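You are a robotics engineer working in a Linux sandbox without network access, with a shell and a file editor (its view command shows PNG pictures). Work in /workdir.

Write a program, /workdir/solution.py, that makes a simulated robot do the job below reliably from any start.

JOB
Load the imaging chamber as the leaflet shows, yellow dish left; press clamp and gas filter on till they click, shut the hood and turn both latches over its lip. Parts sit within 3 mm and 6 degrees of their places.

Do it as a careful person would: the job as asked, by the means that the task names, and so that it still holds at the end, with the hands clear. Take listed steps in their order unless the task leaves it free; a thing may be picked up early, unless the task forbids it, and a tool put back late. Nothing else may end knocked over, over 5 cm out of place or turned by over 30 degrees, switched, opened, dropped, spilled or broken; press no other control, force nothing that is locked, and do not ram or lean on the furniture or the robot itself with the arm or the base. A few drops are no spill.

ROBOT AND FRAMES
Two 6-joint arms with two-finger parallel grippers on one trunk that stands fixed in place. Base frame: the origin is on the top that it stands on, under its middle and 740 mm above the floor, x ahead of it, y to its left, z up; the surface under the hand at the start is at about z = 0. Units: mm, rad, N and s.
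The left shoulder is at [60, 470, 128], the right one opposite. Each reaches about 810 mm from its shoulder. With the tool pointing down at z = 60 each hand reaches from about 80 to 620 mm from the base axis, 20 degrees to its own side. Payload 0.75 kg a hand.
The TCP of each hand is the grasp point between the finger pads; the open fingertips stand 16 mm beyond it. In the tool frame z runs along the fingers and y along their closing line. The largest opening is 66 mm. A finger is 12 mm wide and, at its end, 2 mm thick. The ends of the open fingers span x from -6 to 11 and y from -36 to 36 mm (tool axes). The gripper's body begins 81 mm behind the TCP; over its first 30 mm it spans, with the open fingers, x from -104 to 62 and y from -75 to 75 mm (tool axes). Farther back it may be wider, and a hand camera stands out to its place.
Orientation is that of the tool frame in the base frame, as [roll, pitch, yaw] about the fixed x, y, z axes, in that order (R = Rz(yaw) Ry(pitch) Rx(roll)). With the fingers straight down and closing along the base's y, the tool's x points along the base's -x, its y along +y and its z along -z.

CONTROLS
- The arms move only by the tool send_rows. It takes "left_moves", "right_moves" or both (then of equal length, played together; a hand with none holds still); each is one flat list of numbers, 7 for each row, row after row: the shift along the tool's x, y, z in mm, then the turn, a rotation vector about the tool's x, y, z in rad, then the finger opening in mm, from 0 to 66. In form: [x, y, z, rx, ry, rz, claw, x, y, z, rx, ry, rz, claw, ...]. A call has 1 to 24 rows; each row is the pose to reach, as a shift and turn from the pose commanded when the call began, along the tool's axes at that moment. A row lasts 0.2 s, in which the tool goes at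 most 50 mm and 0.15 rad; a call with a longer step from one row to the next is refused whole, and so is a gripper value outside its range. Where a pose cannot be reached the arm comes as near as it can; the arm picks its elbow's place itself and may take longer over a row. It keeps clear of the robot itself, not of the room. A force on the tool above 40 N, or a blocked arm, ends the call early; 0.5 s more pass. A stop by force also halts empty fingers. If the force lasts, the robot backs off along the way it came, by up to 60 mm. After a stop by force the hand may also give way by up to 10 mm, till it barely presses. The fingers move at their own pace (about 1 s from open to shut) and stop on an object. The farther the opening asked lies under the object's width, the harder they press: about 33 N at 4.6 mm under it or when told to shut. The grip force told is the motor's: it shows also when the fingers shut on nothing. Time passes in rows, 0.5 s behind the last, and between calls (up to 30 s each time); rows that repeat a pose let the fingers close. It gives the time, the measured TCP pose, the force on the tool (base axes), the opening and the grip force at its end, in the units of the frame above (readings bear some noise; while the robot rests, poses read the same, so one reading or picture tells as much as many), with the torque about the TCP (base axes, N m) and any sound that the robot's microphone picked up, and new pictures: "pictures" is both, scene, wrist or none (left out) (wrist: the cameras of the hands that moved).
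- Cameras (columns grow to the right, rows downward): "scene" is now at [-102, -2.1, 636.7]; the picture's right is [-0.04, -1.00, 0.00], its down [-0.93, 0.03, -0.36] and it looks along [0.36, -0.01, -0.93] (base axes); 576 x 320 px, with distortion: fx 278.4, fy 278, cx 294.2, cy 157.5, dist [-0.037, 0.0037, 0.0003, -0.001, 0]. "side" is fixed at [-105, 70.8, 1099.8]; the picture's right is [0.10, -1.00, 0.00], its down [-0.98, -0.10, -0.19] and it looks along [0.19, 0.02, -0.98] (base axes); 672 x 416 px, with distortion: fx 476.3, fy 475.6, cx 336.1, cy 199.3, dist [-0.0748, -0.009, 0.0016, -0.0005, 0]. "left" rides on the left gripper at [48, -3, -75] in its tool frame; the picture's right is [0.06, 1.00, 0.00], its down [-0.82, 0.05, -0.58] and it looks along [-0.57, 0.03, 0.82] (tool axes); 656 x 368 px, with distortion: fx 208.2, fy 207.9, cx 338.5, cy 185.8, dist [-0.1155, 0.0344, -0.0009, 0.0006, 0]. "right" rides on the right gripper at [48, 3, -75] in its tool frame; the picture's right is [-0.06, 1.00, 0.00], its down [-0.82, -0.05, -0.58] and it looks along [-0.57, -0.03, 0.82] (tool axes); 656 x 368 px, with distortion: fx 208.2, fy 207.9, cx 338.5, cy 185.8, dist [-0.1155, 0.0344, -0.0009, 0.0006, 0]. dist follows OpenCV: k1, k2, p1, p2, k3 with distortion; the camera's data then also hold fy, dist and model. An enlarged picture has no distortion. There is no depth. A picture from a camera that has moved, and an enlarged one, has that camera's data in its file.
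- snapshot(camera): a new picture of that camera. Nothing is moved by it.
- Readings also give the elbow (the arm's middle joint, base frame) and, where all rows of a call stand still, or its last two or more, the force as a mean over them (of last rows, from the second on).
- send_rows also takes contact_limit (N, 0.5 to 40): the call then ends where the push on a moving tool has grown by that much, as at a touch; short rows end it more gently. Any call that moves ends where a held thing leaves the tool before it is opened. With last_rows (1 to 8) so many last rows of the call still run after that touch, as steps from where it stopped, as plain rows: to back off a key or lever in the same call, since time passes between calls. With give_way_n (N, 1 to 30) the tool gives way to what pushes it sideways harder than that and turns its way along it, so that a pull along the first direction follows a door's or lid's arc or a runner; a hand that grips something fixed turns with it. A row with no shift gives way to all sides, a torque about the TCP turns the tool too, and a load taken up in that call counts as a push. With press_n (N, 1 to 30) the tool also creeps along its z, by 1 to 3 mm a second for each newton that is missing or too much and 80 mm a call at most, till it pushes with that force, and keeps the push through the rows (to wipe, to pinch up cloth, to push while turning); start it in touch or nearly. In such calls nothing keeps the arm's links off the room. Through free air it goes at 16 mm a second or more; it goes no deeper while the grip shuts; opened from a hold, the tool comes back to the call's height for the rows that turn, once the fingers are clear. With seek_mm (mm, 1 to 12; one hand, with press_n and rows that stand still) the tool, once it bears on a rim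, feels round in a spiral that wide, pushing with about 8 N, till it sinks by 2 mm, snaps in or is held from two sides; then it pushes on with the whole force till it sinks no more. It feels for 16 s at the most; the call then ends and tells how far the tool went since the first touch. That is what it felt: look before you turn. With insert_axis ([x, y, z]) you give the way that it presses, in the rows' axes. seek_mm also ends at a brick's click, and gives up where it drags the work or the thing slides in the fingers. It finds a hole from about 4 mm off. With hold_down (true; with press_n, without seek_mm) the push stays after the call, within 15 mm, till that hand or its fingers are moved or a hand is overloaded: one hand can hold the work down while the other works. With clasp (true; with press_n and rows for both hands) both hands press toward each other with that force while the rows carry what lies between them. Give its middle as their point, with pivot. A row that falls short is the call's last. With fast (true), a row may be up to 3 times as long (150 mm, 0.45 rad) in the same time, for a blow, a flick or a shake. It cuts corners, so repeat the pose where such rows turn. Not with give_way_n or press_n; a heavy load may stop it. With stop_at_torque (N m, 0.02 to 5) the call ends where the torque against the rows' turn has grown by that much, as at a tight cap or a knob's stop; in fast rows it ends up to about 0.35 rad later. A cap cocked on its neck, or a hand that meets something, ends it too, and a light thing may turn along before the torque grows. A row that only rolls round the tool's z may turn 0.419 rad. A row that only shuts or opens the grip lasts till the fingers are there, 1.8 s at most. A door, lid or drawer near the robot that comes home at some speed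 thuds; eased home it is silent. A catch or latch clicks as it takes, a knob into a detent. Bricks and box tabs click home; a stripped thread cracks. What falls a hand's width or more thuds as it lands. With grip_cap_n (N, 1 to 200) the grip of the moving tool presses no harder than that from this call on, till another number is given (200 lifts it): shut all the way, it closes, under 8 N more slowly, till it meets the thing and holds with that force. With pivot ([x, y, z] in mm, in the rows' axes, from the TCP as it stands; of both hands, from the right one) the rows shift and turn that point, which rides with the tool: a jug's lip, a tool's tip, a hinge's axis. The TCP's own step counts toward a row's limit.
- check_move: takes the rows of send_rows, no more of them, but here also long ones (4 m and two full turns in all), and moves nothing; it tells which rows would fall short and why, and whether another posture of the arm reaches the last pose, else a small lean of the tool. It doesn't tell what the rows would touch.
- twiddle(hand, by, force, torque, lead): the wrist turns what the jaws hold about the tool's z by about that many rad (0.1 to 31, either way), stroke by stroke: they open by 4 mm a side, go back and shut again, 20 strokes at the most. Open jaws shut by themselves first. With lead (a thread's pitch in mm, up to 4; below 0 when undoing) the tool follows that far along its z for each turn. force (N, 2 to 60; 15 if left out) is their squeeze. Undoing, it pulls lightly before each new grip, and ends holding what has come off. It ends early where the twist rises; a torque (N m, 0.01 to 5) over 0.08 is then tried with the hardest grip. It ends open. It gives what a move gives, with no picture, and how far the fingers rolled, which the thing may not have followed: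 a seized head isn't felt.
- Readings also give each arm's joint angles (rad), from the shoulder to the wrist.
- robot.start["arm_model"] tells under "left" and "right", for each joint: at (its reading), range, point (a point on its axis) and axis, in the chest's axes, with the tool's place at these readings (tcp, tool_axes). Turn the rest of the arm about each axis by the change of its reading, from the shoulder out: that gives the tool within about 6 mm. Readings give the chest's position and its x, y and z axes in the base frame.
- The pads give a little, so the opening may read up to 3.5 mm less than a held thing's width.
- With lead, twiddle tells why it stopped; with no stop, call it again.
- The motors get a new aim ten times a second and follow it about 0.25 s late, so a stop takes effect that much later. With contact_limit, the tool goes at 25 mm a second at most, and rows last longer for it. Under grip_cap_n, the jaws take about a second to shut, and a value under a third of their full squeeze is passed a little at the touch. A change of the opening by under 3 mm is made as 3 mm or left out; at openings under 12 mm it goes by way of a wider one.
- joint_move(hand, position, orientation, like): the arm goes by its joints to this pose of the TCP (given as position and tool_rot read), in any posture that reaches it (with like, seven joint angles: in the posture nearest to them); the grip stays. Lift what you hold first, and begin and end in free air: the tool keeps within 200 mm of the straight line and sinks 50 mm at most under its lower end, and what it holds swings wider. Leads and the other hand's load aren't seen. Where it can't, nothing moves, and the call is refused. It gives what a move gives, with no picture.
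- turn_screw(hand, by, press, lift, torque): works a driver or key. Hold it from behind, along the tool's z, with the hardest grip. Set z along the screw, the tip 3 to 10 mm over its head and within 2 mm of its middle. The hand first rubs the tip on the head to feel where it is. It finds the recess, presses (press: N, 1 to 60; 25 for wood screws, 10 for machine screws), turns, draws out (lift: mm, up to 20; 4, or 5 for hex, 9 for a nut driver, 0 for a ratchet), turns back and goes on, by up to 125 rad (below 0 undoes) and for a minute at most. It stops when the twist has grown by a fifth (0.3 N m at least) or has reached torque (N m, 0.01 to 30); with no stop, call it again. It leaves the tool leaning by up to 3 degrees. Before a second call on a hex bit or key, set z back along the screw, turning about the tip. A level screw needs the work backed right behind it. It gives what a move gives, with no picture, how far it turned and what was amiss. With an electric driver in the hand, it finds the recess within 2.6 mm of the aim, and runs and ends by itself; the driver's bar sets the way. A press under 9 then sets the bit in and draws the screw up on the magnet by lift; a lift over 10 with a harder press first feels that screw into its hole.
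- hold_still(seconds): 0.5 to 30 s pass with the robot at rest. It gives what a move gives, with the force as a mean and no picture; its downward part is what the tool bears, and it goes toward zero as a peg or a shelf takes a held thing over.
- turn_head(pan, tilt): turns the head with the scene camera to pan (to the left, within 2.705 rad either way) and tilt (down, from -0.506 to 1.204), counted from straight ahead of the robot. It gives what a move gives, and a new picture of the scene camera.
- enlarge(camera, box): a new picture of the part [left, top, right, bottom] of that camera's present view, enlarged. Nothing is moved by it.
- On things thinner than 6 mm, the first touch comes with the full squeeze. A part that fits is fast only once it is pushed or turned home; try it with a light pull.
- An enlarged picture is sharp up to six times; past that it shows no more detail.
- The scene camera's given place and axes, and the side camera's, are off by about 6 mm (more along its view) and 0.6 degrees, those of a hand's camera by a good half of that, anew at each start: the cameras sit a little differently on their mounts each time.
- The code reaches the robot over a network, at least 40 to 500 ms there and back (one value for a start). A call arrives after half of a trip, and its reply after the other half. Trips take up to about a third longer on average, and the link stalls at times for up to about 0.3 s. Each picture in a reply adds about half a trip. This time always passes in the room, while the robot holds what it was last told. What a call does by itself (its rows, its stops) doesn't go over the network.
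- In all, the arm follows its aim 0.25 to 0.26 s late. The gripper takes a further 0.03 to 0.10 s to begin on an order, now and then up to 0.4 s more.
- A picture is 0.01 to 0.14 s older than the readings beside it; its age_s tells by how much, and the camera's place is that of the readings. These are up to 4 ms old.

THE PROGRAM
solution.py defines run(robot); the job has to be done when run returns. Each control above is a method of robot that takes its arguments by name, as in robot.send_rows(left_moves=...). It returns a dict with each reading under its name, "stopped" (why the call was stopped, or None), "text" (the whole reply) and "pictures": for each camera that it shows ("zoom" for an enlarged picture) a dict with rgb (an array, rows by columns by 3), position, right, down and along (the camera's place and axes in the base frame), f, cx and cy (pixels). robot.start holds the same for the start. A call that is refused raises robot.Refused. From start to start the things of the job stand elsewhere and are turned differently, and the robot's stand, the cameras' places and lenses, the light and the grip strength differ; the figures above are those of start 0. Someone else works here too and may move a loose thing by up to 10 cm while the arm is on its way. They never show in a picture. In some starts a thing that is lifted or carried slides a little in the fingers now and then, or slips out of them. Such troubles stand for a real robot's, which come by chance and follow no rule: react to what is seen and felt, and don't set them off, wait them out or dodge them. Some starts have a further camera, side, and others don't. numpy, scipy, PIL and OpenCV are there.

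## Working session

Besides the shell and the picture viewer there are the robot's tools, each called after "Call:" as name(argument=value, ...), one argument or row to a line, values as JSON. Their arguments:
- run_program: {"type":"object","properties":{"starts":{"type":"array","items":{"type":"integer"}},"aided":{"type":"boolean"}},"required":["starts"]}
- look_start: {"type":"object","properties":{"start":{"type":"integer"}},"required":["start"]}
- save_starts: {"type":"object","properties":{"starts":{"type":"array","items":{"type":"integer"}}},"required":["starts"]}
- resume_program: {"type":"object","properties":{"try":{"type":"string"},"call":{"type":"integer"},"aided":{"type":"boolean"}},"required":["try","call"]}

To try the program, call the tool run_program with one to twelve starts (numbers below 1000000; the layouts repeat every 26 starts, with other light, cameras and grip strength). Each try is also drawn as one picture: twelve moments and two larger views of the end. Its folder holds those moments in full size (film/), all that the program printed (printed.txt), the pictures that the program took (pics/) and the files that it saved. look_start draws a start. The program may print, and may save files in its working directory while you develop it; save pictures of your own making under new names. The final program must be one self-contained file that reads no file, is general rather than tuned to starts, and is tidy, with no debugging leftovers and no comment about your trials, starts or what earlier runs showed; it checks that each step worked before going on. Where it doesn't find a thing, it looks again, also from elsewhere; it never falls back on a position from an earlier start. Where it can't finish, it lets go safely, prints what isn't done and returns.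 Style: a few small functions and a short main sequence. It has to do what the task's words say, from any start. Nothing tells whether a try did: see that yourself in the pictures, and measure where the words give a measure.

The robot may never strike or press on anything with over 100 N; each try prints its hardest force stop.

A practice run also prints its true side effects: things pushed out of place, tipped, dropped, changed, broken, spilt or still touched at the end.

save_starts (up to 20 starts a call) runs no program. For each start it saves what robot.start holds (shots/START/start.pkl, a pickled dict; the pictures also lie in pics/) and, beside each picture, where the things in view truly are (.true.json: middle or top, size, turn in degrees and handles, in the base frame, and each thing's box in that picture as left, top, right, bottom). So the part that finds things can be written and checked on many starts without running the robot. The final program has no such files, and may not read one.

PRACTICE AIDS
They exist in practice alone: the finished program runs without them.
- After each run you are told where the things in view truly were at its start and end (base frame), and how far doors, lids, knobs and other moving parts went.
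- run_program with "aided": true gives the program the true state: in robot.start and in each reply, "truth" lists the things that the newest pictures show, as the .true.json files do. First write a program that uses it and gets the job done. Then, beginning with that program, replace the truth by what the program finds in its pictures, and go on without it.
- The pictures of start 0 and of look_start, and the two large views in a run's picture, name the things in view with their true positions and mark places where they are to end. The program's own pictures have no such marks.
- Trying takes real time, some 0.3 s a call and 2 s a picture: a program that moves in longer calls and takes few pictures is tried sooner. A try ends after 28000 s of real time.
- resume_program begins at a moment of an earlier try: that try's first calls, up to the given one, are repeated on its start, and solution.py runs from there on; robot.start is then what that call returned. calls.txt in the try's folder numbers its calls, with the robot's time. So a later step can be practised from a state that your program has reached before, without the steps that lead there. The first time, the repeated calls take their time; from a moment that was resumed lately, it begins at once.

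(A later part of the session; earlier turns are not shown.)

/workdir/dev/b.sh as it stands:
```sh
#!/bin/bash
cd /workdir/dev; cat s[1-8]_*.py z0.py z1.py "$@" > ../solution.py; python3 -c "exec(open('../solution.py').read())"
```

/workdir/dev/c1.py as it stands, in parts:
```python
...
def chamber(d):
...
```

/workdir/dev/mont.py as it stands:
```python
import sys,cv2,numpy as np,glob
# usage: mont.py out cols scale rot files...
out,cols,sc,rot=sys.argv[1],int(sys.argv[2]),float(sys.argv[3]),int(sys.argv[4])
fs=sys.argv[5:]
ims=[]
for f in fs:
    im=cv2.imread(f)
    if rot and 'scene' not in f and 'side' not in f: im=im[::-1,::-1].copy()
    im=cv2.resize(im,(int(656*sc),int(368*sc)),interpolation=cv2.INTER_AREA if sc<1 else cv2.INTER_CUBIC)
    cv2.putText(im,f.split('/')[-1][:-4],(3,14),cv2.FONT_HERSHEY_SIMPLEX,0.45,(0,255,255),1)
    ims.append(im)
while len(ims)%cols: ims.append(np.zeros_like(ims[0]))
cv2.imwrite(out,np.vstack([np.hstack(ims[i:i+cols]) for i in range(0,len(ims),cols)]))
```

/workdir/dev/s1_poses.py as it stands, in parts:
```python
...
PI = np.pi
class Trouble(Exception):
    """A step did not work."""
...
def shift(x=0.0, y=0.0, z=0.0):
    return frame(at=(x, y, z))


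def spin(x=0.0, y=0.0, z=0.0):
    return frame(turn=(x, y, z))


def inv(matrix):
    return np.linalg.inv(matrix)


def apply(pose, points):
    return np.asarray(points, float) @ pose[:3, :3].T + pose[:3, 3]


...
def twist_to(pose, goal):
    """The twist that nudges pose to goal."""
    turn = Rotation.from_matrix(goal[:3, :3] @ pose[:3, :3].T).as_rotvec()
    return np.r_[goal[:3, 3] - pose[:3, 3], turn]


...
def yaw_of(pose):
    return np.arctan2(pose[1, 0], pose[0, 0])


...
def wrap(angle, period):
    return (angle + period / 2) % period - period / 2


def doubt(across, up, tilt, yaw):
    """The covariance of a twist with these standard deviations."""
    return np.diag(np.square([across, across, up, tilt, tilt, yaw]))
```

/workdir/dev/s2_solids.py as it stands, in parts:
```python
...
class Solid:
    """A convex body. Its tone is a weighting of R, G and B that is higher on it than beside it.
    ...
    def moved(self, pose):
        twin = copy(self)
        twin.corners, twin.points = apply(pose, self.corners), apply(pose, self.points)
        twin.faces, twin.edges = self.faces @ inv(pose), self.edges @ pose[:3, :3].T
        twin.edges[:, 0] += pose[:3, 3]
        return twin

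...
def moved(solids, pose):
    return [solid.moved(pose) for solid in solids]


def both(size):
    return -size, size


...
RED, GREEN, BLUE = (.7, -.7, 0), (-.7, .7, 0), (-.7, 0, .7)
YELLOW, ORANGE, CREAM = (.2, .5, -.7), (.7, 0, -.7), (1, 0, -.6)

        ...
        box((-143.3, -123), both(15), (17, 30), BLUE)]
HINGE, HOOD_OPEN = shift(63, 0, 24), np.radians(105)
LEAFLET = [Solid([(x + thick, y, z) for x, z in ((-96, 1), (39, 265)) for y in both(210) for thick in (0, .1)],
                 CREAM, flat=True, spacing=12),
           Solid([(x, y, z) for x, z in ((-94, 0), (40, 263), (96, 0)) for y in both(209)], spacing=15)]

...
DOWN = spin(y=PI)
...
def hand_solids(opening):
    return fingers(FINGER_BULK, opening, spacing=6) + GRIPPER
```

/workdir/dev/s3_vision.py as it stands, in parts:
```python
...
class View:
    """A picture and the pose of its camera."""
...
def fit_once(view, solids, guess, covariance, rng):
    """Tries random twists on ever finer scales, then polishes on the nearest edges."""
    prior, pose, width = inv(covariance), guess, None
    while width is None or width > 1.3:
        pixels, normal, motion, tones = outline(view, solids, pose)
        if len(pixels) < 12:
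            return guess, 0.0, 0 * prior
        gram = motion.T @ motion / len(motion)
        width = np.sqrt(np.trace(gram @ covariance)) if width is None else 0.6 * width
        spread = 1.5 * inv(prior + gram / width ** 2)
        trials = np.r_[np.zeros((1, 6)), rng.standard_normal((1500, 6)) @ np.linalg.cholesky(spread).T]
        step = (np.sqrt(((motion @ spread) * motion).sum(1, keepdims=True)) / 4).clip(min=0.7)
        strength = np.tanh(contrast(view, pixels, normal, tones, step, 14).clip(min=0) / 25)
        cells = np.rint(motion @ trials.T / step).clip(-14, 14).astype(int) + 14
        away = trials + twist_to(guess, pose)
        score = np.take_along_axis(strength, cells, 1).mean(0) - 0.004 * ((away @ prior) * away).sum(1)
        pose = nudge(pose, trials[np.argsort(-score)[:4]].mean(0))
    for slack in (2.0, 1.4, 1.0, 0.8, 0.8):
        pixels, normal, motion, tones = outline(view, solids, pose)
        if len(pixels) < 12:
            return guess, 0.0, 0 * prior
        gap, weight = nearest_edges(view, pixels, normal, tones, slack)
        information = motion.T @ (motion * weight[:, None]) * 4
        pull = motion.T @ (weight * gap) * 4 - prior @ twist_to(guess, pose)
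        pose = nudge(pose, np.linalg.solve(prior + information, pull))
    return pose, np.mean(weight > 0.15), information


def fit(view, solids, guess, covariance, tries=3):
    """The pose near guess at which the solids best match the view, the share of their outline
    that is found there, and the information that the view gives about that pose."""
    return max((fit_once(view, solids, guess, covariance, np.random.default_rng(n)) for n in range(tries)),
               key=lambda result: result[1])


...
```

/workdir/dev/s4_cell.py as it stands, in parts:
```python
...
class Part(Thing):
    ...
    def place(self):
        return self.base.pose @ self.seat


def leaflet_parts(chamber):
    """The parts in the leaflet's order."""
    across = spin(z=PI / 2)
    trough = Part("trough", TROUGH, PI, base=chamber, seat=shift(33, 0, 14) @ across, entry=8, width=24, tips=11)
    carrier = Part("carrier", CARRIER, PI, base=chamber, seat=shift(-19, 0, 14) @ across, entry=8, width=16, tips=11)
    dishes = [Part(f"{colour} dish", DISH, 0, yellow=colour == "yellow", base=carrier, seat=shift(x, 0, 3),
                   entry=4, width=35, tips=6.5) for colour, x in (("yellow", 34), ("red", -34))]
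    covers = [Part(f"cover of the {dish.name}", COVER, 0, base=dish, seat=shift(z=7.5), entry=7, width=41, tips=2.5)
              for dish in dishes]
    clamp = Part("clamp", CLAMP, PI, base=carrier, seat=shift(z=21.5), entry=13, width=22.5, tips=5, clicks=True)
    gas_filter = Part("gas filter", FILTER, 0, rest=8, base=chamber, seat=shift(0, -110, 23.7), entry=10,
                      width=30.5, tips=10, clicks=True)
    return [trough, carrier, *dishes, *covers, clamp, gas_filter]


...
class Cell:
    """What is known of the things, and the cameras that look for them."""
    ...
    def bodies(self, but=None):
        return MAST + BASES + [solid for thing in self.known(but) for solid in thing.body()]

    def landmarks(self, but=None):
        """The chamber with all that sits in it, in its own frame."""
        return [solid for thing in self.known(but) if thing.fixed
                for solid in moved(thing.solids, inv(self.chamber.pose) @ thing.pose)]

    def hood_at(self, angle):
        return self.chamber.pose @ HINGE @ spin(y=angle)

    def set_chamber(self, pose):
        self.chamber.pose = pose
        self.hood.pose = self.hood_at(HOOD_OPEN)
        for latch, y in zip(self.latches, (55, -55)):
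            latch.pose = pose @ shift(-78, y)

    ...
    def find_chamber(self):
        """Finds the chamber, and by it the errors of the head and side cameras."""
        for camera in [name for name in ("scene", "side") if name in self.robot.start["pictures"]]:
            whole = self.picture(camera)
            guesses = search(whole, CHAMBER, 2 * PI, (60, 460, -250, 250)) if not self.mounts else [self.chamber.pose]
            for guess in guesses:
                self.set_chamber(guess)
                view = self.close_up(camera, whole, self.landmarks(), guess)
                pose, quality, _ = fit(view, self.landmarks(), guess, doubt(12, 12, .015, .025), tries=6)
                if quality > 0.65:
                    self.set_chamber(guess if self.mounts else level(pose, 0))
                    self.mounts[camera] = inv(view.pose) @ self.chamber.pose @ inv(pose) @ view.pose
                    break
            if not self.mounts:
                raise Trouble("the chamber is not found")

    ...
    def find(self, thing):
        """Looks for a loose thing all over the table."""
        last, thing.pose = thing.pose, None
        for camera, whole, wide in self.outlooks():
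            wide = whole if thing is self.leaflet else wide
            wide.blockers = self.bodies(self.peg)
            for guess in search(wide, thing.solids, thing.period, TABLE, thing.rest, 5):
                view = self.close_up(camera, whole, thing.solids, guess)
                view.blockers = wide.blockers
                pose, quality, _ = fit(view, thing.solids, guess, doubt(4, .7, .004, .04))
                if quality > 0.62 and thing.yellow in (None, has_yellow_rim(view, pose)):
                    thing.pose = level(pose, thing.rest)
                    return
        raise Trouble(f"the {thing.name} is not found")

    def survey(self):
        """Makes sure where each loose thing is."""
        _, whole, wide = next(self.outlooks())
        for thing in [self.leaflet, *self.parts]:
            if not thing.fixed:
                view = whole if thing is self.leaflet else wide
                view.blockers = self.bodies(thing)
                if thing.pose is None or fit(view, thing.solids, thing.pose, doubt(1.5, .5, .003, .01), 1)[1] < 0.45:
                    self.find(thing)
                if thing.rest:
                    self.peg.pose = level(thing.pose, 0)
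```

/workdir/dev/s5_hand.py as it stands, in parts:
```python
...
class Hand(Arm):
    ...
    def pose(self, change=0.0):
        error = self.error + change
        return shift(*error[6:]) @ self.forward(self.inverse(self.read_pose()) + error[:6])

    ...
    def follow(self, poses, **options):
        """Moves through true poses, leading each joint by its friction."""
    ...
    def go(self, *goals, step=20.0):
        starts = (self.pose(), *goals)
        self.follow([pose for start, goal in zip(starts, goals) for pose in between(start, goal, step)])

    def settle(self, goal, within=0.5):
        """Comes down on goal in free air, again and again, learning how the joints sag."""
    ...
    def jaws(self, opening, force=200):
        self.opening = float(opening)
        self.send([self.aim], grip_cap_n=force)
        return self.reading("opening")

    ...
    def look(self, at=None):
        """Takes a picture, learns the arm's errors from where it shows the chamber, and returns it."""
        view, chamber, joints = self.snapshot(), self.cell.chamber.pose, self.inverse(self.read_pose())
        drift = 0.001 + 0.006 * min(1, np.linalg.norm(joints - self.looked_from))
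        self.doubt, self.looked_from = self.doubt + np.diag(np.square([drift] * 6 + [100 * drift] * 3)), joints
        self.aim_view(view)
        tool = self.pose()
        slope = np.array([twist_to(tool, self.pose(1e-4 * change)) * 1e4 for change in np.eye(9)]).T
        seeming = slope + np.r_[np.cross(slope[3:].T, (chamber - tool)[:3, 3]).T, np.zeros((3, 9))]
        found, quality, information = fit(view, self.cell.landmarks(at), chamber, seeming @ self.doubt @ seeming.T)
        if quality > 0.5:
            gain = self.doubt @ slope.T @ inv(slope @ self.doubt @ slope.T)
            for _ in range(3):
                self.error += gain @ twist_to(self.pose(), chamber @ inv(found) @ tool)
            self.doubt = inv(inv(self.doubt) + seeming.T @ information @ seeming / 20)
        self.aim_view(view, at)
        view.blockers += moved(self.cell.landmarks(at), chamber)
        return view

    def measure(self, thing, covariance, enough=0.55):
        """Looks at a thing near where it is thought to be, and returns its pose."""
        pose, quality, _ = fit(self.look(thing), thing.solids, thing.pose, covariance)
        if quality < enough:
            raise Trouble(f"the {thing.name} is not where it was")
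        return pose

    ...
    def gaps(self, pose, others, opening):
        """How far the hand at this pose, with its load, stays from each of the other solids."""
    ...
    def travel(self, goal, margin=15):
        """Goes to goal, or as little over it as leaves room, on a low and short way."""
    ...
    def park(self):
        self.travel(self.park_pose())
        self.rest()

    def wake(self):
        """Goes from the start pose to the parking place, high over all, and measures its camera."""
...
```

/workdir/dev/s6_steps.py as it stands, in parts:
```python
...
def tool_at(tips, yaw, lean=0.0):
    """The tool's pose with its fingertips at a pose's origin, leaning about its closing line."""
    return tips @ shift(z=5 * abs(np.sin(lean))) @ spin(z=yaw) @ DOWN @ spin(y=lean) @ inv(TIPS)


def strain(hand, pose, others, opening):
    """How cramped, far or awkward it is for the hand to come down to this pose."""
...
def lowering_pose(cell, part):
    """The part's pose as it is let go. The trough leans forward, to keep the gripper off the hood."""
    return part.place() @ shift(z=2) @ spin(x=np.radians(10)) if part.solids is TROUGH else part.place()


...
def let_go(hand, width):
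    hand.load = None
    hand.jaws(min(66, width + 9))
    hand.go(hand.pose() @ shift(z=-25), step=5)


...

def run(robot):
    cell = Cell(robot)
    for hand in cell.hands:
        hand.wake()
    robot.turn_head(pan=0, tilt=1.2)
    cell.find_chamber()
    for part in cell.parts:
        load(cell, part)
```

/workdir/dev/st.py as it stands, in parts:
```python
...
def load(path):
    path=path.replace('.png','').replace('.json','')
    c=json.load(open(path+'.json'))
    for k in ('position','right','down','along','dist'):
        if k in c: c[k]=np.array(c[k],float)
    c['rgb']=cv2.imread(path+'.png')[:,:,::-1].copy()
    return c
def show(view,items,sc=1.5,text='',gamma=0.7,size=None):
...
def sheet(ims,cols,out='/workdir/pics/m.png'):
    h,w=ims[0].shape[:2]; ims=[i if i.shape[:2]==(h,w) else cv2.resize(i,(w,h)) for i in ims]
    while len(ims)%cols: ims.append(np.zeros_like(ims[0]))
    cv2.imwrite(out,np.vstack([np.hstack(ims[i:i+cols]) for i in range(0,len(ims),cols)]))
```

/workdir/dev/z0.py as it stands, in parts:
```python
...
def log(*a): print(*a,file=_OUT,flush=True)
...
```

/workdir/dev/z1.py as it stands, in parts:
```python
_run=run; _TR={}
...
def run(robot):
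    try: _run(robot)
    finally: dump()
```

```bash
cd /workdir/runs/017_start0; cut -c1-150 log.txt; python3 ../../dev/mont.py ../../pics/m.png 2 1.2 0 $(ls fit_000.jpg; ls fit_*.jpg | tail -3)
```

```text
left t=4 rows 18 at [249.1 469.3 261.3] F [ 4.  -0.4  6.3] open 40.0 
left t=6 rows 1 at [250.2 469.7 259.6] F [ 0.9 -0.9  3.4] open 40.0 
    fit 0 other q=0.68 n=198 d=[-3.  -2.2  1.4] [0.5 0.3 0.2]
right t=11 rows 20 at [ 246.6 -472.8  257. ] F [6.5 0.4 4. ] open 40.0 
right t=13 rows 1 at [ 247.9 -470.1  255.6] F [-4.2 -0.6 -6.3] open 40.0 
    fit 1 other q=0.69 n=198 d=[ 2.5 -2.4  1.3] [-0.1 -0.3 -0.4]
    fit 2 marks q=0.88 n=552 d=[ 3.9  0.6 -5.8] [ 0.2  0.4 -0.5]
    fit 3 marks q=0.83 n=554 d=[12.3 -3.8 -0.5] [-0.3  0.   0.4]
>> load trough
    fit 4 LEAFLET q=0.78 n=68 d=[-3.6 -1.4 -0.4] [ 0.2  0.2 -0.1]
    fit 5 TROUGH q=0.98 n=212 d=[ 0.6  1.  -2.3] [-0.5  1.  -0.9]
    fit 6 CARRIER q=0.99 n=250 d=[ 0.9  0.2 -0.8] [-0.3  0.2  0.2]
    fit 7 DISH q=0.87 n=100 d=[-0.2  0.8  0.2] [ 0.   0.  -0.5]
    fit 8 DISH q=0.75 n=100 d=[1.9 2.9 0.8] [-0.1 -0.2 -0.1]
    fit 9 DISH q=0.87 n=100 d=[-0.2  0.9  0.3] [ 0.   0.  -0.5]
    fit 10 COVER q=0.95 n=102 d=[-0.3  0.5 -1.2] [0.1 0.2 1. ]
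    fit 11 COVER q=0.95 n=102 d=[ 0.6 -0.4 -1. ] [ 0.1  0.2 -0.5]
    fit 12 CLAMP q=0.98 n=220 d=[0.2 1.5 0.5] [-0.  -0.2  0.9]
    fit 13 FILTER q=0.72 n=68 d=[ 1.  -0.5  0.1] [-0.  -0.1  0.1]
>> plan_grip trough
   plan left yaw -85.0 lean -18.0 [-47.5   0.   28.6] way 180.0 0.1s
left t=45 rows 1 at [249.3 470.  257.7] F [ 0.6 -0.3 -0.4] open 40.0 
    fit 14 marks q=0.84 n=294 d=[18.8 -3.8  8.4] [-0.   2.2  4.9]
  look err [-2.1 -0.4 -0.   0.  -1.8  2.8] [ 1.2  3.9 -6.7]
>> pick trough
left t=46 rows 1 at [255.8 466.6 252.5] F [-0.5 -1.   0.3] open 40.0 
left t=50 rows 14 at [259.6 309.5  78.1] F [2.3 0.5 5.9] open 40.0 
left t=50 rows 1 at [259.4 309.5  77.9] F [ 1.4 -0.2  6. ] open 40.0 
    fit 15 marks q=0.82 n=98 d=[ 3.7 -6.1 -2.7] [-0.4 -0.3  2.2]
  look err [-2.8 -1.5 -0.4  0.5  0.5  3.4] [13.8  5.6 -8.8]
    fit 16 TROUGH q=0.42 n=186 d=[28.5 -4.8 -5.8] [-0.5  0.2 -3.4]
```

View /workdir/pics/m.png

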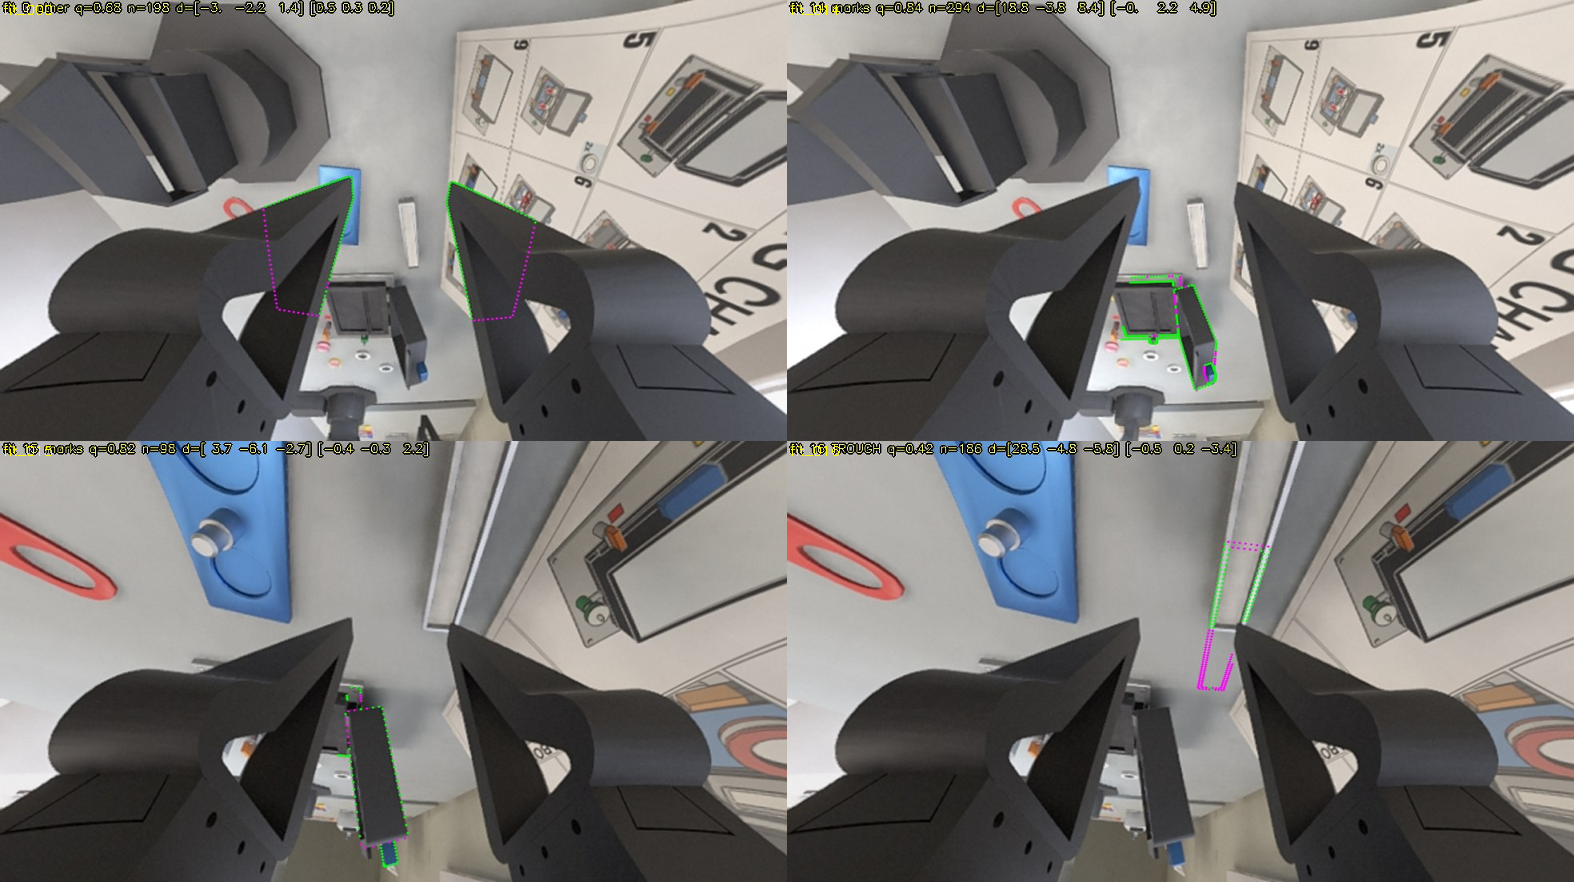

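```bash
cd /workdir/dev; python3 - <<'EOF'
s=open('s3_vision.py').read()
s=s.replace('''        information = motion.T @ (motion * weight[:, None]) * 4
        pull = motion.T @ (weight * gap) * 4 - prior @ twist_to(guess, pose)
''','''        information = motion.T @ (motion * weight[:, None])
        pull = motion.T @ (weight * gap) - prior @ twist_to(guess, pose)
''')
s=s.replace('''    return pose, np.mean(weight > 0.15), information
''','''    found = normal[weight > 0.15]
    return pose, np.linalg.eigvals(inv(normal.T @ normal + np.eye(2) / 2) @ found.T @ found).real.min(), information
''')
s=s.replace('''    """The pose near guess at which the solids best match the view, the share of their outline
    that is found there, and the information that the view gives about that pose."""''','''    """The pose near guess at which the solids best match the view, the share of their outline that
    is found there (in its worst direction), and the information that the view gives about that pose."""''')
open('s3_vision.py','w').write(s)
s=open('s5_hand.py').read()
s=s.replace("@ seeming / 20)","@ seeming / 4)")
open('s5_hand.py','w').write(s)
EOF
cat >> st.py <<'EOF'
def fview(r):
    v=View.__new__(View); v.rgb=r['rgb'].astype(np.float32); v.focal,v.centre,v.dist,v.pose,v.blockers=r['focal'],r['centre'],r['dist'],r['view'],[]
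    return v
EOF
cat > t4.py <<'EOF'
exec(open('st.py').read())
d=pickle.load(open(f'../runs/014_start0/log.pkl','rb'))
class R: start=d['start']
cell=Cell(R); cell.set_chamber(shift(165,70)); h=cell.hands[0]; p=cell.parts[0]
others=cell.bodies(p)
for roll in (8,10,12,14):
  for lean in (0,-9):
    g=tool_at(shift(0,0,p.tips),PI,np.radians(lean)); P=p.place()@shift(z=2)@spin(x=np.radians(roll))@g
    print(roll,lean,np.degrees(yaw_of(P@DOWN)).round(),P[:3,2],[np.sort(h.gaps(shift(z=z)@P,others,30))[:4] for z in (0,15,30)])
EOF
python3 t4.py
```

```text
8 0 -90.0 [-0.14 -0.   -0.99] [array([-16.72,  -6.49,  -4.06,   2.73]), array([-11.97, -11.92, -11.31,  12.61]), array([-8.42, -3.66,  1.03, 27.47])]
8 -9 -89.0 [-0.14 -0.16 -0.98] [array([-17.23,  -7.92,  -6.35,   2.71]), array([-13.49, -13.24, -11.57,  12.45]), array([-8.07, -6.85, -0.22, 25.55])]
10 0 -90.0 [-0.17 -0.   -0.98] [array([-14.99,  -4.99,  -2.55,   2.08]), array([-14.3 , -13.02, -12.78,  11.76]), array([-12.48,  -5.22,  -1.27,  26.53])]
10 -9 -88.0 [-0.17 -0.16 -0.97] [array([-15.36,  -6.24,  -4.86,   2.07]), array([-15.2 , -14.68, -13.03,  11.61]), array([-12.34,  -7.57,  -1.58,  24.63])]
12 0 -90.0 [-0.21 -0.   -0.98] [array([-18.83,  -5.99,  -2.68,   1.43]), array([-14.33, -14.1 , -13.33,  11.33]), array([-14.59,  -6.64,  -4.01,  25.57])]
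12 -9 -88.0 [-0.21 -0.16 -0.97] [array([-18.65,  -7.51,  -5.68,   1.41]), array([-15.21, -14.98, -14.98,  11.27]), array([-13.03,  -9.12,  -4.32,  23.68])]
14 0 -90.0 [-0.24 -0.   -0.97] [array([-15.7 ,  -7.04,  -0.52,   0.76]), array([-14.95, -14.85, -14.59,  10.96]), array([-13.46,  -7.93,  -7.52,  24.6 ])]
14 -9 -88.0 [-0.24 -0.16 -0.96] [array([-15.78, -10.76,  -3.61,   0.75]), array([-18.81, -14.89, -14.85,  10.91]), array([-13.86, -10.52,  -7.88,  22.72])]
```

```bash
cd /workdir/dev; sed -i 's/for roll in (8,10,12,14)/for roll in (-8,-10,-12,-14)/' t4.py; python3 t4.py
```

```text
-8 0 -90.0 [ 0.14 -0.   -0.99] [array([-1.43,  2.04,  2.73,  7.91]), array([ 1.95,  4.92, 17.44, 17.73]), array([10.44, 17.45, 19.32, 32.73])]
-8 -9 -91.0 [ 0.14 -0.16 -0.98] [array([-3.08,  1.65,  2.71,  7.89]), array([ 0.3 ,  1.02, 17.44, 17.71]), array([ 8.22, 13.56, 20.07, 32.15])]
-10 0 -90.0 [ 0.17 -0.   -0.98] [array([2.08, 3.08, 4.69, 8.48]), array([ 6.46,  6.96, 17.08, 18.44]), array([13.06, 18.15, 22.4 , 32.08])]
-10 -9 -92.0 [ 0.17 -0.16 -0.97] [array([1.29, 2.07, 5.09, 8.45]), array([ 3.54,  3.89, 17.07, 18.39]), array([ 9.23, 14.32, 23.34, 32.07])]
-12 0 -90.0 [ 0.21 -0.   -0.98] [array([1.43, 7.61, 8.21, 9.06]), array([10.13, 10.99, 16.43, 18.88]), array([14.88, 19.83, 25.37, 31.43])]
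-12 -9 -92.0 [ 0.21 -0.16 -0.97] [array([1.41, 5.69, 7.58, 9.02]), array([ 6.95,  7.3 , 16.41, 18.86]), array([12.96, 17.2 , 26.68, 31.41])]
-14 0 -90.0 [ 0.24 -0.   -0.97] [array([ 0.76,  9.67, 11.67, 12.17]), array([13.5 , 13.92, 15.76, 19.3 ]), array([19.43, 21.51, 28.39, 30.76])]
-14 -9 -92.0 [ 0.24 -0.16 -0.96] [array([ 0.75,  9.62, 10.12, 10.63]), array([10.3 , 10.64, 15.75, 19.29]), array([15.6 , 17.88, 29.61, 30.75])]
```

```bash
cd /workdir/dev; python3 - <<'EOF'
s=open('s6_steps.py').read()
s=s.replace("spin(x=np.radians(10))","spin(x=np.radians(-11))")
i=s.index('def run(robot)')
s=s[:i]+'''def cheapest(options, what):
    cost, *choice = min(options, key=lambda option: option[0])
    if cost >= 1e4:
        raise Trouble(f"no hand reaches {what}")
    return choice


def hood_angle(hand):
    """Measures how far the hood stands open."""
    cell, hinge = hand.cell, hand.cell.hood_at(0)
    covariance = doubt(.5, .5, .003, .003)
    covariance[3:, 3:] += np.outer(hinge[:3, 1], hinge[:3, 1]) * 0.05 ** 2
    turned = inv(hinge) @ hand.measure(cell.hood, covariance, enough=0.45)
    return np.arctan2(turned[0, 2], turned[0, 0])


def shut_hood(cell):
    """Holds the handle so lightly that it swivels in the fingers, and eases the hood home."""
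    def grip(angle, lean):
        handle = shift(*apply(cell.hood_at(angle), HANDLE))
        return handle @ tool_at(shift(), yaw_of(cell.chamber.pose), lean * angle / HOOD_OPEN) @ shift(z=6)

    others = cell.bodies(cell.hood)
    hand, lean = cheapest([(sum(strain(hand, grip(angle, lean), others, 40) for angle in (0, HOOD_OPEN)), hand, lean)
                           for hand in cell.hands for lean in np.radians((0, -8, -16))], "the hood")
    hand.jaws(50)
    hand.travel(shift(z=45) @ grip(HOOD_OPEN, lean))
    hand.look()
    hand.settle(shift(z=15) @ grip(HOOD_OPEN, lean), within=1)
    hand.look()
    hand.settle(grip(HOOD_OPEN, lean), within=1)
    if abs(hand.jaws(0, force=10) - 29) > 4:
        raise Trouble("the hood's handle is not in the fingers")
    angles = np.radians([*range(102, 15, -3), *range(15, -2, -1)])
    hand.follow([grip(angle, lean) for angle in angles])
    cell.hood.pose = cell.hood_at(0)
    let_go(hand, 30)
    hand.go(shift(z=40) @ hand.pose())
    angle = hood_angle(hand)
    print("hood", np.degrees(angle))
    if angle > 0.015:
        raise Trouble("the hood is not shut")
    hand.park()


def turn_latch(cell, latch, by):
    """Turns a latch about its axis, with the hand leaning away from the hood."""
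    start, others = latch.pose, cell.bodies(latch)

    def grip(share, yaw, lean):
        return start @ shift(z=39) @ spin(y=-lean) @ tool_at(shift(), yaw + share * by)

    hand, yaw, lean = cheapest([(sum(strain(hand, grip(share, yaw, lean), others, 14) for share in (0, .5, 1)),
                                 hand, yaw, lean) for hand in cell.hands for yaw in both(PI / 2)
                                for lean in np.radians((0, 3, 6))], f"the {latch.name}")
    hand.jaws(16)
    hand.travel(shift(z=45) @ grip(0, yaw, lean))
    for height in (22, 12):
        hand.look()
        hand.settle(shift(z=height) @ grip(0, yaw, lean))
    hand.go(grip(0, yaw, lean), step=3)
    if abs(hand.jaws(0) - 6) > 3:
        raise Trouble(f"the {latch.name} is not in the fingers")
    hand.follow([grip(share, yaw, lean) for share in np.linspace(0.05, 1.02, 20)])
    latch.pose = start @ spin(z=by)
    let_go(hand, 6)
    left = wrap(yaw_of(hand.measure(latch, doubt(.5, .5, .005, .2))) - yaw_of(latch.pose), PI)
    print(latch.name, np.degrees(left))
    if abs(left) > 0.08:
        raise Trouble(f"the {latch.name} is not turned home")
    hand.park()


def recover(hand):
    if hand.load:
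        raise Trouble("holding")
    hand.go(shift(z=30) @ hand.pose())
    hand.park()


def attempt(step, cell, *details):
    for _ in range(3):
        try:
            return step(cell, *details)
        except Trouble as trouble:
            print(trouble)
            for hand in cell.hands:
                recover(hand)
    raise Trouble("given up")


def run(robot):
    cell = Cell(robot)
    for hand in cell.hands:
        hand.wake()
    robot.turn_head(pan=0, tilt=1.2)
    cell.find_chamber()
    for part in cell.parts:
        attempt(load, cell, part)
    attempt(shut_hood, cell)
    for latch, by in zip(cell.latches, (-PI / 2, PI / 2)):
        attempt(turn_latch, cell, latch, by)
'''
open('s6_steps.py','w').write(s)
s=open('s2_solids.py').read()
s=s.replace("HINGE, HOOD_OPEN = shift(63, 0, 24), np.radians(105)","HINGE, HOOD_OPEN, HANDLE = shift(63, 0, 24), np.radians(105), (-136.5, 0, 23.5)")
open('s2_solids.py','w').write(s)
s=open('s4_cell.py').read()
s=s.replace("width=24, tips=11","width=24, tips=12")
open('s4_cell.py','w').write(s)
s=open('z1.py').read()
s=s.replace("    try: _run(robot)\n","    try: _run(robot)\n    except Trouble as e: print('GAVE UP',e)\n")
open('z1.py','w').write(s)
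EOF
./b.sh
```

```text
(no output)
```

Call:
run_program(
  starts=[0],
  aided=true,
)

```text
start 0: the program ran to its end; ended at 67 s after 77 calls; force stops 0; side effects: none; picture: runs/018_start0/film.png
truly, at the start (base frame, mm): wick trough middle [270.0, 264.0, 10.0], turned -84.0 degrees; dish carrier middle [160.0, 316.0, 17.0], turned -97.0 degrees; imaging dish middle [65.0, -191.0, 7.0], turned -87.0 degrees; dish cover middle [148.0, -149.0, 5.0], turned -57.0 degrees; imaging dish middle [51.0, -98.0, 7.0], turned -87.0 degrees; dish cover middle [208.0, -230.0, 5.0], turned -61.0 degrees; dish clamp middle [10.0, 288.0, 8.0], turned -57.0 degrees; gas filter middle [260.0, -126.0, 24.0], turned -76.0 degrees; chamber hood middle [266.0, 70.0, 85.0], turned to 105.0 degrees (shut 0.0, open 105.0); leaflet middle [423.0, 340.0, 133.0], turned -88.0 degrees; filter peg middle [260.0, -126.0, 7.0], turned -76.0 degrees; right hood latch middle [87.0, 14.0, 38.0], turned to 0.0 degrees (shut 90.0, open 0.0); left hood latch middle [87.0, 126.0, 38.0], turned to 0.0 degrees (shut 90.0, open 0.0)
truly, at the end (base frame, mm): wick trough middle [270.0, 264.0, 10.0], turned -84.0 degrees; dish carrier middle [160.0, 316.0, 17.0], turned -97.0 degrees; imaging dish middle [65.0, -191.0, 7.0], turned -87.0 degrees; dish cover middle [148.0, -149.0, 5.0], turned -57.0 degrees; imaging dish middle [51.0, -98.0, 7.0], turned -87.0 degrees; dish cover middle [208.0, -230.0, 5.0], turned -61.0 degrees; dish clamp middle [10.0, 288.0, 8.0], turned -57.0 degrees; gas filter middle [260.0, -126.0, 24.0], turned -76.0 degrees; leaflet middle [423.0, 340.0, 133.0], turned -88.0 degrees; filter peg middle [260.0, -126.0, 7.0], turned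 -76.0 degrees; chamber hood middle [266.0, 70.0, 85.0], turned to 105.0 degrees (shut 0.0, open 105.0); left hood latch middle [87.0, 126.0, 38.0], turned to 0.0 degrees (shut 90.0, open 0.0)
truly, parts that move: chamber hood turns from 0 (shut) to 105 (open) degrees: 105 at the start, 105 to 105 on the way, 105 at the end; right hood latch turns from 90 (shut) to 0 (open) degrees: 0 at the start, 0 to 0 on the way, 0 at the end; left hood latch turns from 90 (shut) to 0 (open) degrees: 0 at the start, 0 to 0 on the way, 0 at the end
the leaflet is not found
the leaflet is not found
the leaflet is not found
GAVE UP given up
```

```bash
cd /workdir/runs/018_start0; cut -c1-150 log.txt | head -22; python3 ../../dev/mont.py ../../pics/m.png 2 1.1 0 fit_004.jpg fit_009.jpg
```

```text
left t=4 rows 18 at [249.1 469.3 261.3] F [ 4.  -0.4  6.3] open 40.0 
left t=6 rows 1 at [250.2 469.7 259.6] F [ 0.9 -0.9  3.4] open 40.0 
    fit 0 other q=0.65 n=198 d=[-3.  -2.2  1.4] [0.3 0.2 0. ]
right t=11 rows 20 at [ 246.3 -472.   256.8] F [5.9 0.5 3.6] open 40.0 
right t=13 rows 1 at [ 248.1 -470.3  256.1] F [-4.2 -0.3 -4.5] open 40.0 
    fit 1 other q=0.66 n=198 d=[ 2.5 -2.4  1.3] [ 0.  -0.2 -0.3]
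    fit 2 marks q=0.81 n=552 d=[ 3.8  0.5 -5.8] [ 0.2  0.4 -0.5]
    fit 3 marks q=0.72 n=554 d=[12.5 -3.7 -0.5] [-0.3  0.   0.4]
>> load trough
    fit 4 LEAFLET q=0.57 n=68 d=[-3.6 -2.  -0.1] [ 0.1  0.  -0.2]
    fit 5 LEAFLET q=0.00 n=73 d=[-0.2 -0.2 -0. ] [ 0.  -0.  -0.5]
    fit 6 LEAFLET q=0.01 n=94 d=[1.  0.8 0. ] [ 0.1 -0.1 -0. ]
    fit 7 LEAFLET q=0.12 n=120 d=[ 3.9 -1.5  0.1] [-0.   0.  -2.2]
    fit 8 LEAFLET q=0.08 n=118 d=[-3.7  3.2 -0.1] [-0.  -0.   1.1]
    fit 9 LEAFLET q=0.20 n=73 d=[-2.9  0.4 -0. ] [0.  0.  0.9]
    fit 10 LEAFLET q=0.16 n=120 d=[-2.3 -0.5 -0. ] [-0.2 -0.1 -1.9]
    fit 11 LEAFLET q=0.12 n=62 d=[-0.4 -2.4 -0. ] [ 0.  -0.   0.9]
    fit 12 LEAFLET q=0.22 n=37 d=[-0.2  0.7  0. ] [-0.  -0.  -0.9]
    fit 13 LEAFLET q=0.12 n=100 d=[-0.  -2.3  0. ] [0.  0.  0.5]
left t=28 rows 3 at [251.1 469.9 284. ] F [-5.2  0.5 -8.4] open 40.0 
left t=29 rows 4 at [248.8 469.8 258.4] F [ 6.4 -0.2  6.9] open 40.0 
right t=32 rows 3 at [ 249.4 -470.4  282. ] F [-5.8  0.5 -7.7] open 40.0 
```

View /workdir/pics/m.png

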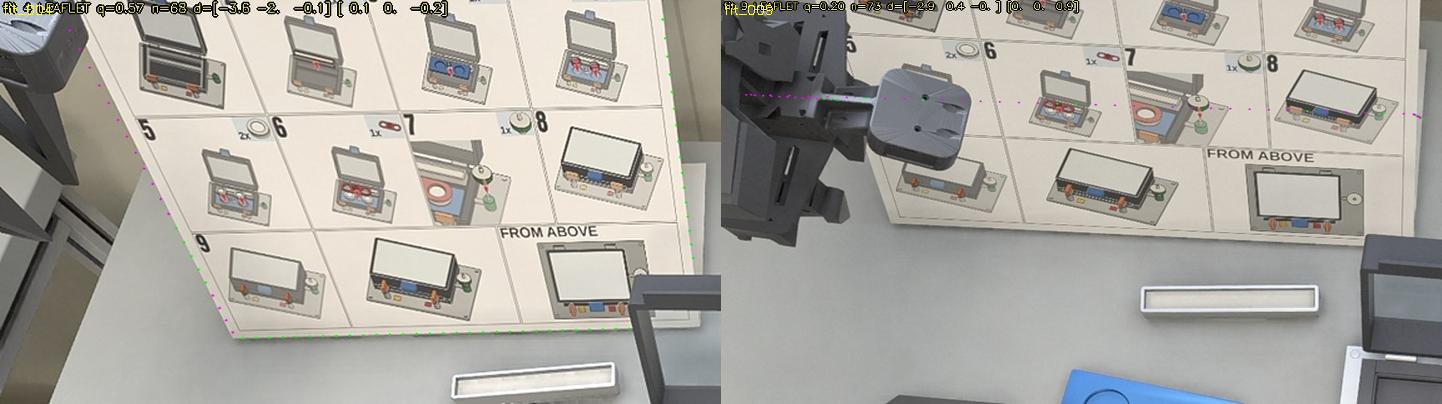

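```bash
cd /workdir/dev; cat > t5.py <<'EOF'
exec(open('st.py').read())
ims=[]
for run,n in (('018_start0',4),('015_start4',3),('015_start11',3)):
    r=pickle.load(open(f'../runs/{run}/fits.pkl','rb'))[n]; v=fview(r)
    for tone in (CREAM,(.8,.3,-.4)):
        L=[Solid([(x + thick, y, z) for x, z in ((0, 1), (135, 265)) for y in both(210) for thick in (0, .1)],tone, flat=True, spacing=8)]
        g=r['pose']@shift(-96)
        P,q,_=fit(v,L,g,np.diag(np.square([4,4,1,.004,.08,.02])),6); t=twist_to(g,P)
        print(run,q,t[:3],np.degrees(t[3:]))
    ims.append(show(v,[(L,P)],sc=1.3))
sheet(ims,2)
EOF
python3 t5.py
```

```text
018_start0 0.8790063955958394 [-0.4   1.55  0.43] [0.14 2.64 0.21]
018_start0 0.8790060343459285 [-0.37  1.55  0.44] [0.14 2.63 0.21]
015_start4 0.7955103920219935 [-0.07  1.9   0.07] [-0.    2.15  0.07]
015_start4 0.7955006993938858 [-0.06  1.93  0.07] [0.   2.18 0.07]
015_start11 0.7679956215786095 [-0.01  1.63 -0.04] [-0.03  2.22  0.04]
015_start11 0.768033677262882 [ 0.02  1.64 -0.04] [-0.02  2.2   0.04]
```

View /workdir/pics/m.png

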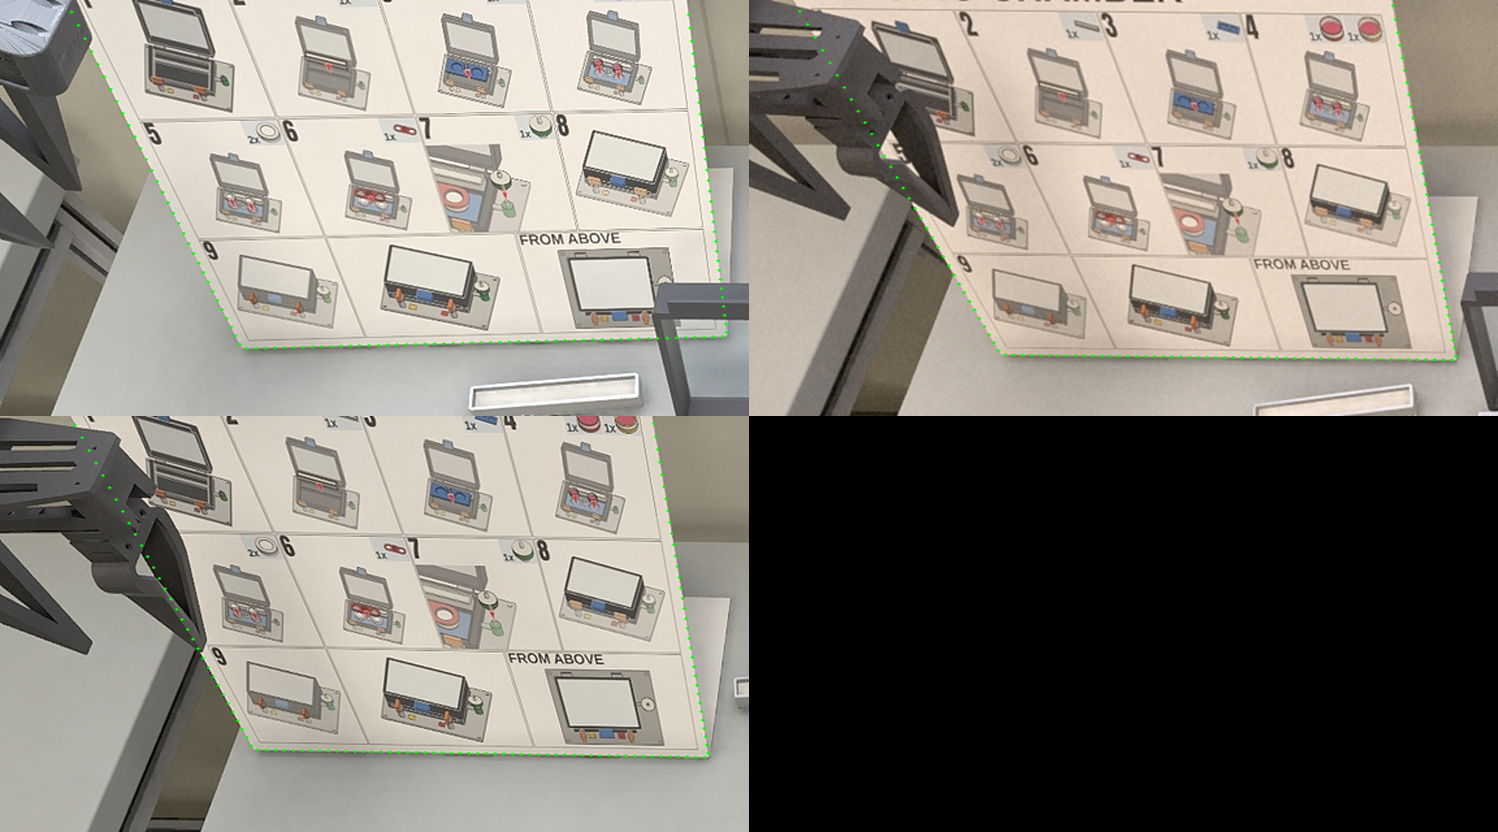

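```bash
cd /workdir/dev; python3 - <<'EOF'
s=open('s2_solids.py').read()
s=s.replace("((-96, 1), (39, 265))","((-96, 1), (50, 260))").replace("((-94, 0), (40, 263), (96, 0))","((-94, 0), (52, 259), (96, 0))").replace("(.7, 0, -.7), (1, 0, -.6)","(.7, 0, -.7), (.9, .1, -.5)")
open('s2_solids.py','w').write(s)
s=open('s4_cell.py').read()
s=s.replace('''    def landmarks(self''','''    def blockers(self, but=None):
        return self.bodies(but) + [solid for hand in self.hands for solid in moved(hand_solids(40), hand.pose())]

    def landmarks(self''')
s=s.replace("wide.blockers = self.bodies(self.peg)","wide.blockers = self.blockers(self.peg)").replace("view.blockers = self.bodies(thing)","view.blockers = self.blockers(thing)")
s=s.replace("quality > 0.62","quality > 0.55").replace("quality > 0.65","quality > 0.55").replace("1)[1] < 0.45","1)[1] < 0.35")
open('s4_cell.py','w').write(s)
s=open('s5_hand.py').read()
s=s.replace("if quality > 0.5:","if quality > 0.4:").replace("enough=0.55","enough=0.45")
open('s5_hand.py','w').write(s)
EOF
./b.sh
```

```text
(no output)
```

Call:
run_program(
  starts=[0],
  aided=true,
)

```text
start 0: the program ran to its end; ended at 652 s after 388 calls; force stops 1, the hardest at 48 N; side effects: ch clamp is still touched; picture: runs/019_start0/film.png
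truly, at the start (base frame, mm): wick trough middle [270.0, 264.0, 10.0], turned -84.0 degrees; dish carrier middle [160.0, 316.0, 17.0], turned -97.0 degrees; imaging dish middle [65.0, -191.0, 7.0], turned -87.0 degrees; dish cover middle [148.0, -149.0, 5.0], turned -57.0 degrees; imaging dish middle [51.0, -98.0, 7.0], turned -87.0 degrees; dish cover middle [208.0, -230.0, 5.0], turned -61.0 degrees; dish clamp middle [10.0, 288.0, 8.0], turned -57.0 degrees; gas filter middle [260.0, -126.0, 24.0], turned -76.0 degrees; chamber hood middle [266.0, 70.0, 85.0], turned to 105.0 degrees (shut 0.0, open 105.0); leaflet middle [423.0, 340.0, 133.0], turned -88.0 degrees; filter peg middle [260.0, -126.0, 7.0], turned -76.0 degrees; right hood latch middle [87.0, 14.0, 38.0], turned to 0.0 degrees (shut 90.0, open 0.0); left hood latch middle [87.0, 126.0, 38.0], turned to 0.0 degrees (shut 90.0, open 0.0)
truly, at the end (base frame, mm): wick trough middle [198.0, 70.0, 26.0], turned -90.0 degrees; dish carrier middle [147.0, 69.0, 33.0], turned -90.0 degrees; imaging dish middle [146.0, 103.0, 26.0], turned -89.0 degrees; dish cover middle [146.0, 102.0, 31.0], turned -71.0 degrees; imaging dish middle [146.0, 35.0, 26.0], turned -117.0 degrees; dish cover middle [146.0, 35.0, 31.0], turned -76.0 degrees; dish clamp middle [147.0, 69.0, 45.0], turned -89.0 degrees; gas filter middle [260.0, -126.0, 24.0], turned -76.0 degrees; right hood latch middle [87.0, 14.0, 38.0], turned to 0.0 degrees (shut 90.0, open 0.0); left hood latch middle [87.0, 126.0, 38.0], turned to 0.0 degrees (shut 90.0, open 0.0); chamber hood middle [266.0, 70.0, 85.0], turned to 105.0 degrees (shut 0.0, open 105.0); filter peg middle [260.0, -126.0, 7.0], turned -76.0 degrees; leaflet middle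 [423.0, 340.0, 133.0], turned -88.0 degrees
truly, parts that move: chamber hood turns from 0 (shut) to 105 (open) degrees: 105 at the start, 105 to 105 on the way, 105 at the end; right hood latch turns from 90 (shut) to 0 (open) degrees: 0 at the start, 0 to 0 on the way, 0 at the end; left hood latch turns from 90 (shut) to 0 (open) degrees: 0 at the start, 0 to 0 on the way, 0 at the end
trough 0.9260673295026647 -0.7885817430579127
carrier 0.36037044558134246 0.2760508420644765
yellow dish 0.7013546635215527 0.49358739611567515
red dish 0.7916479077127437 0.6004701608495004
cover of the yellow dish 0.251423591543442 -0.2526696052965143
cover of the red dish 0.20348704593651443 -0.7638679514512745
the left hand was stopped: stopped in row 2 (left hand): the force on the tool passed its limit at 48 N (the readings are from after the stop); the commanded pose is now the measured one
GAVE UP holding
```

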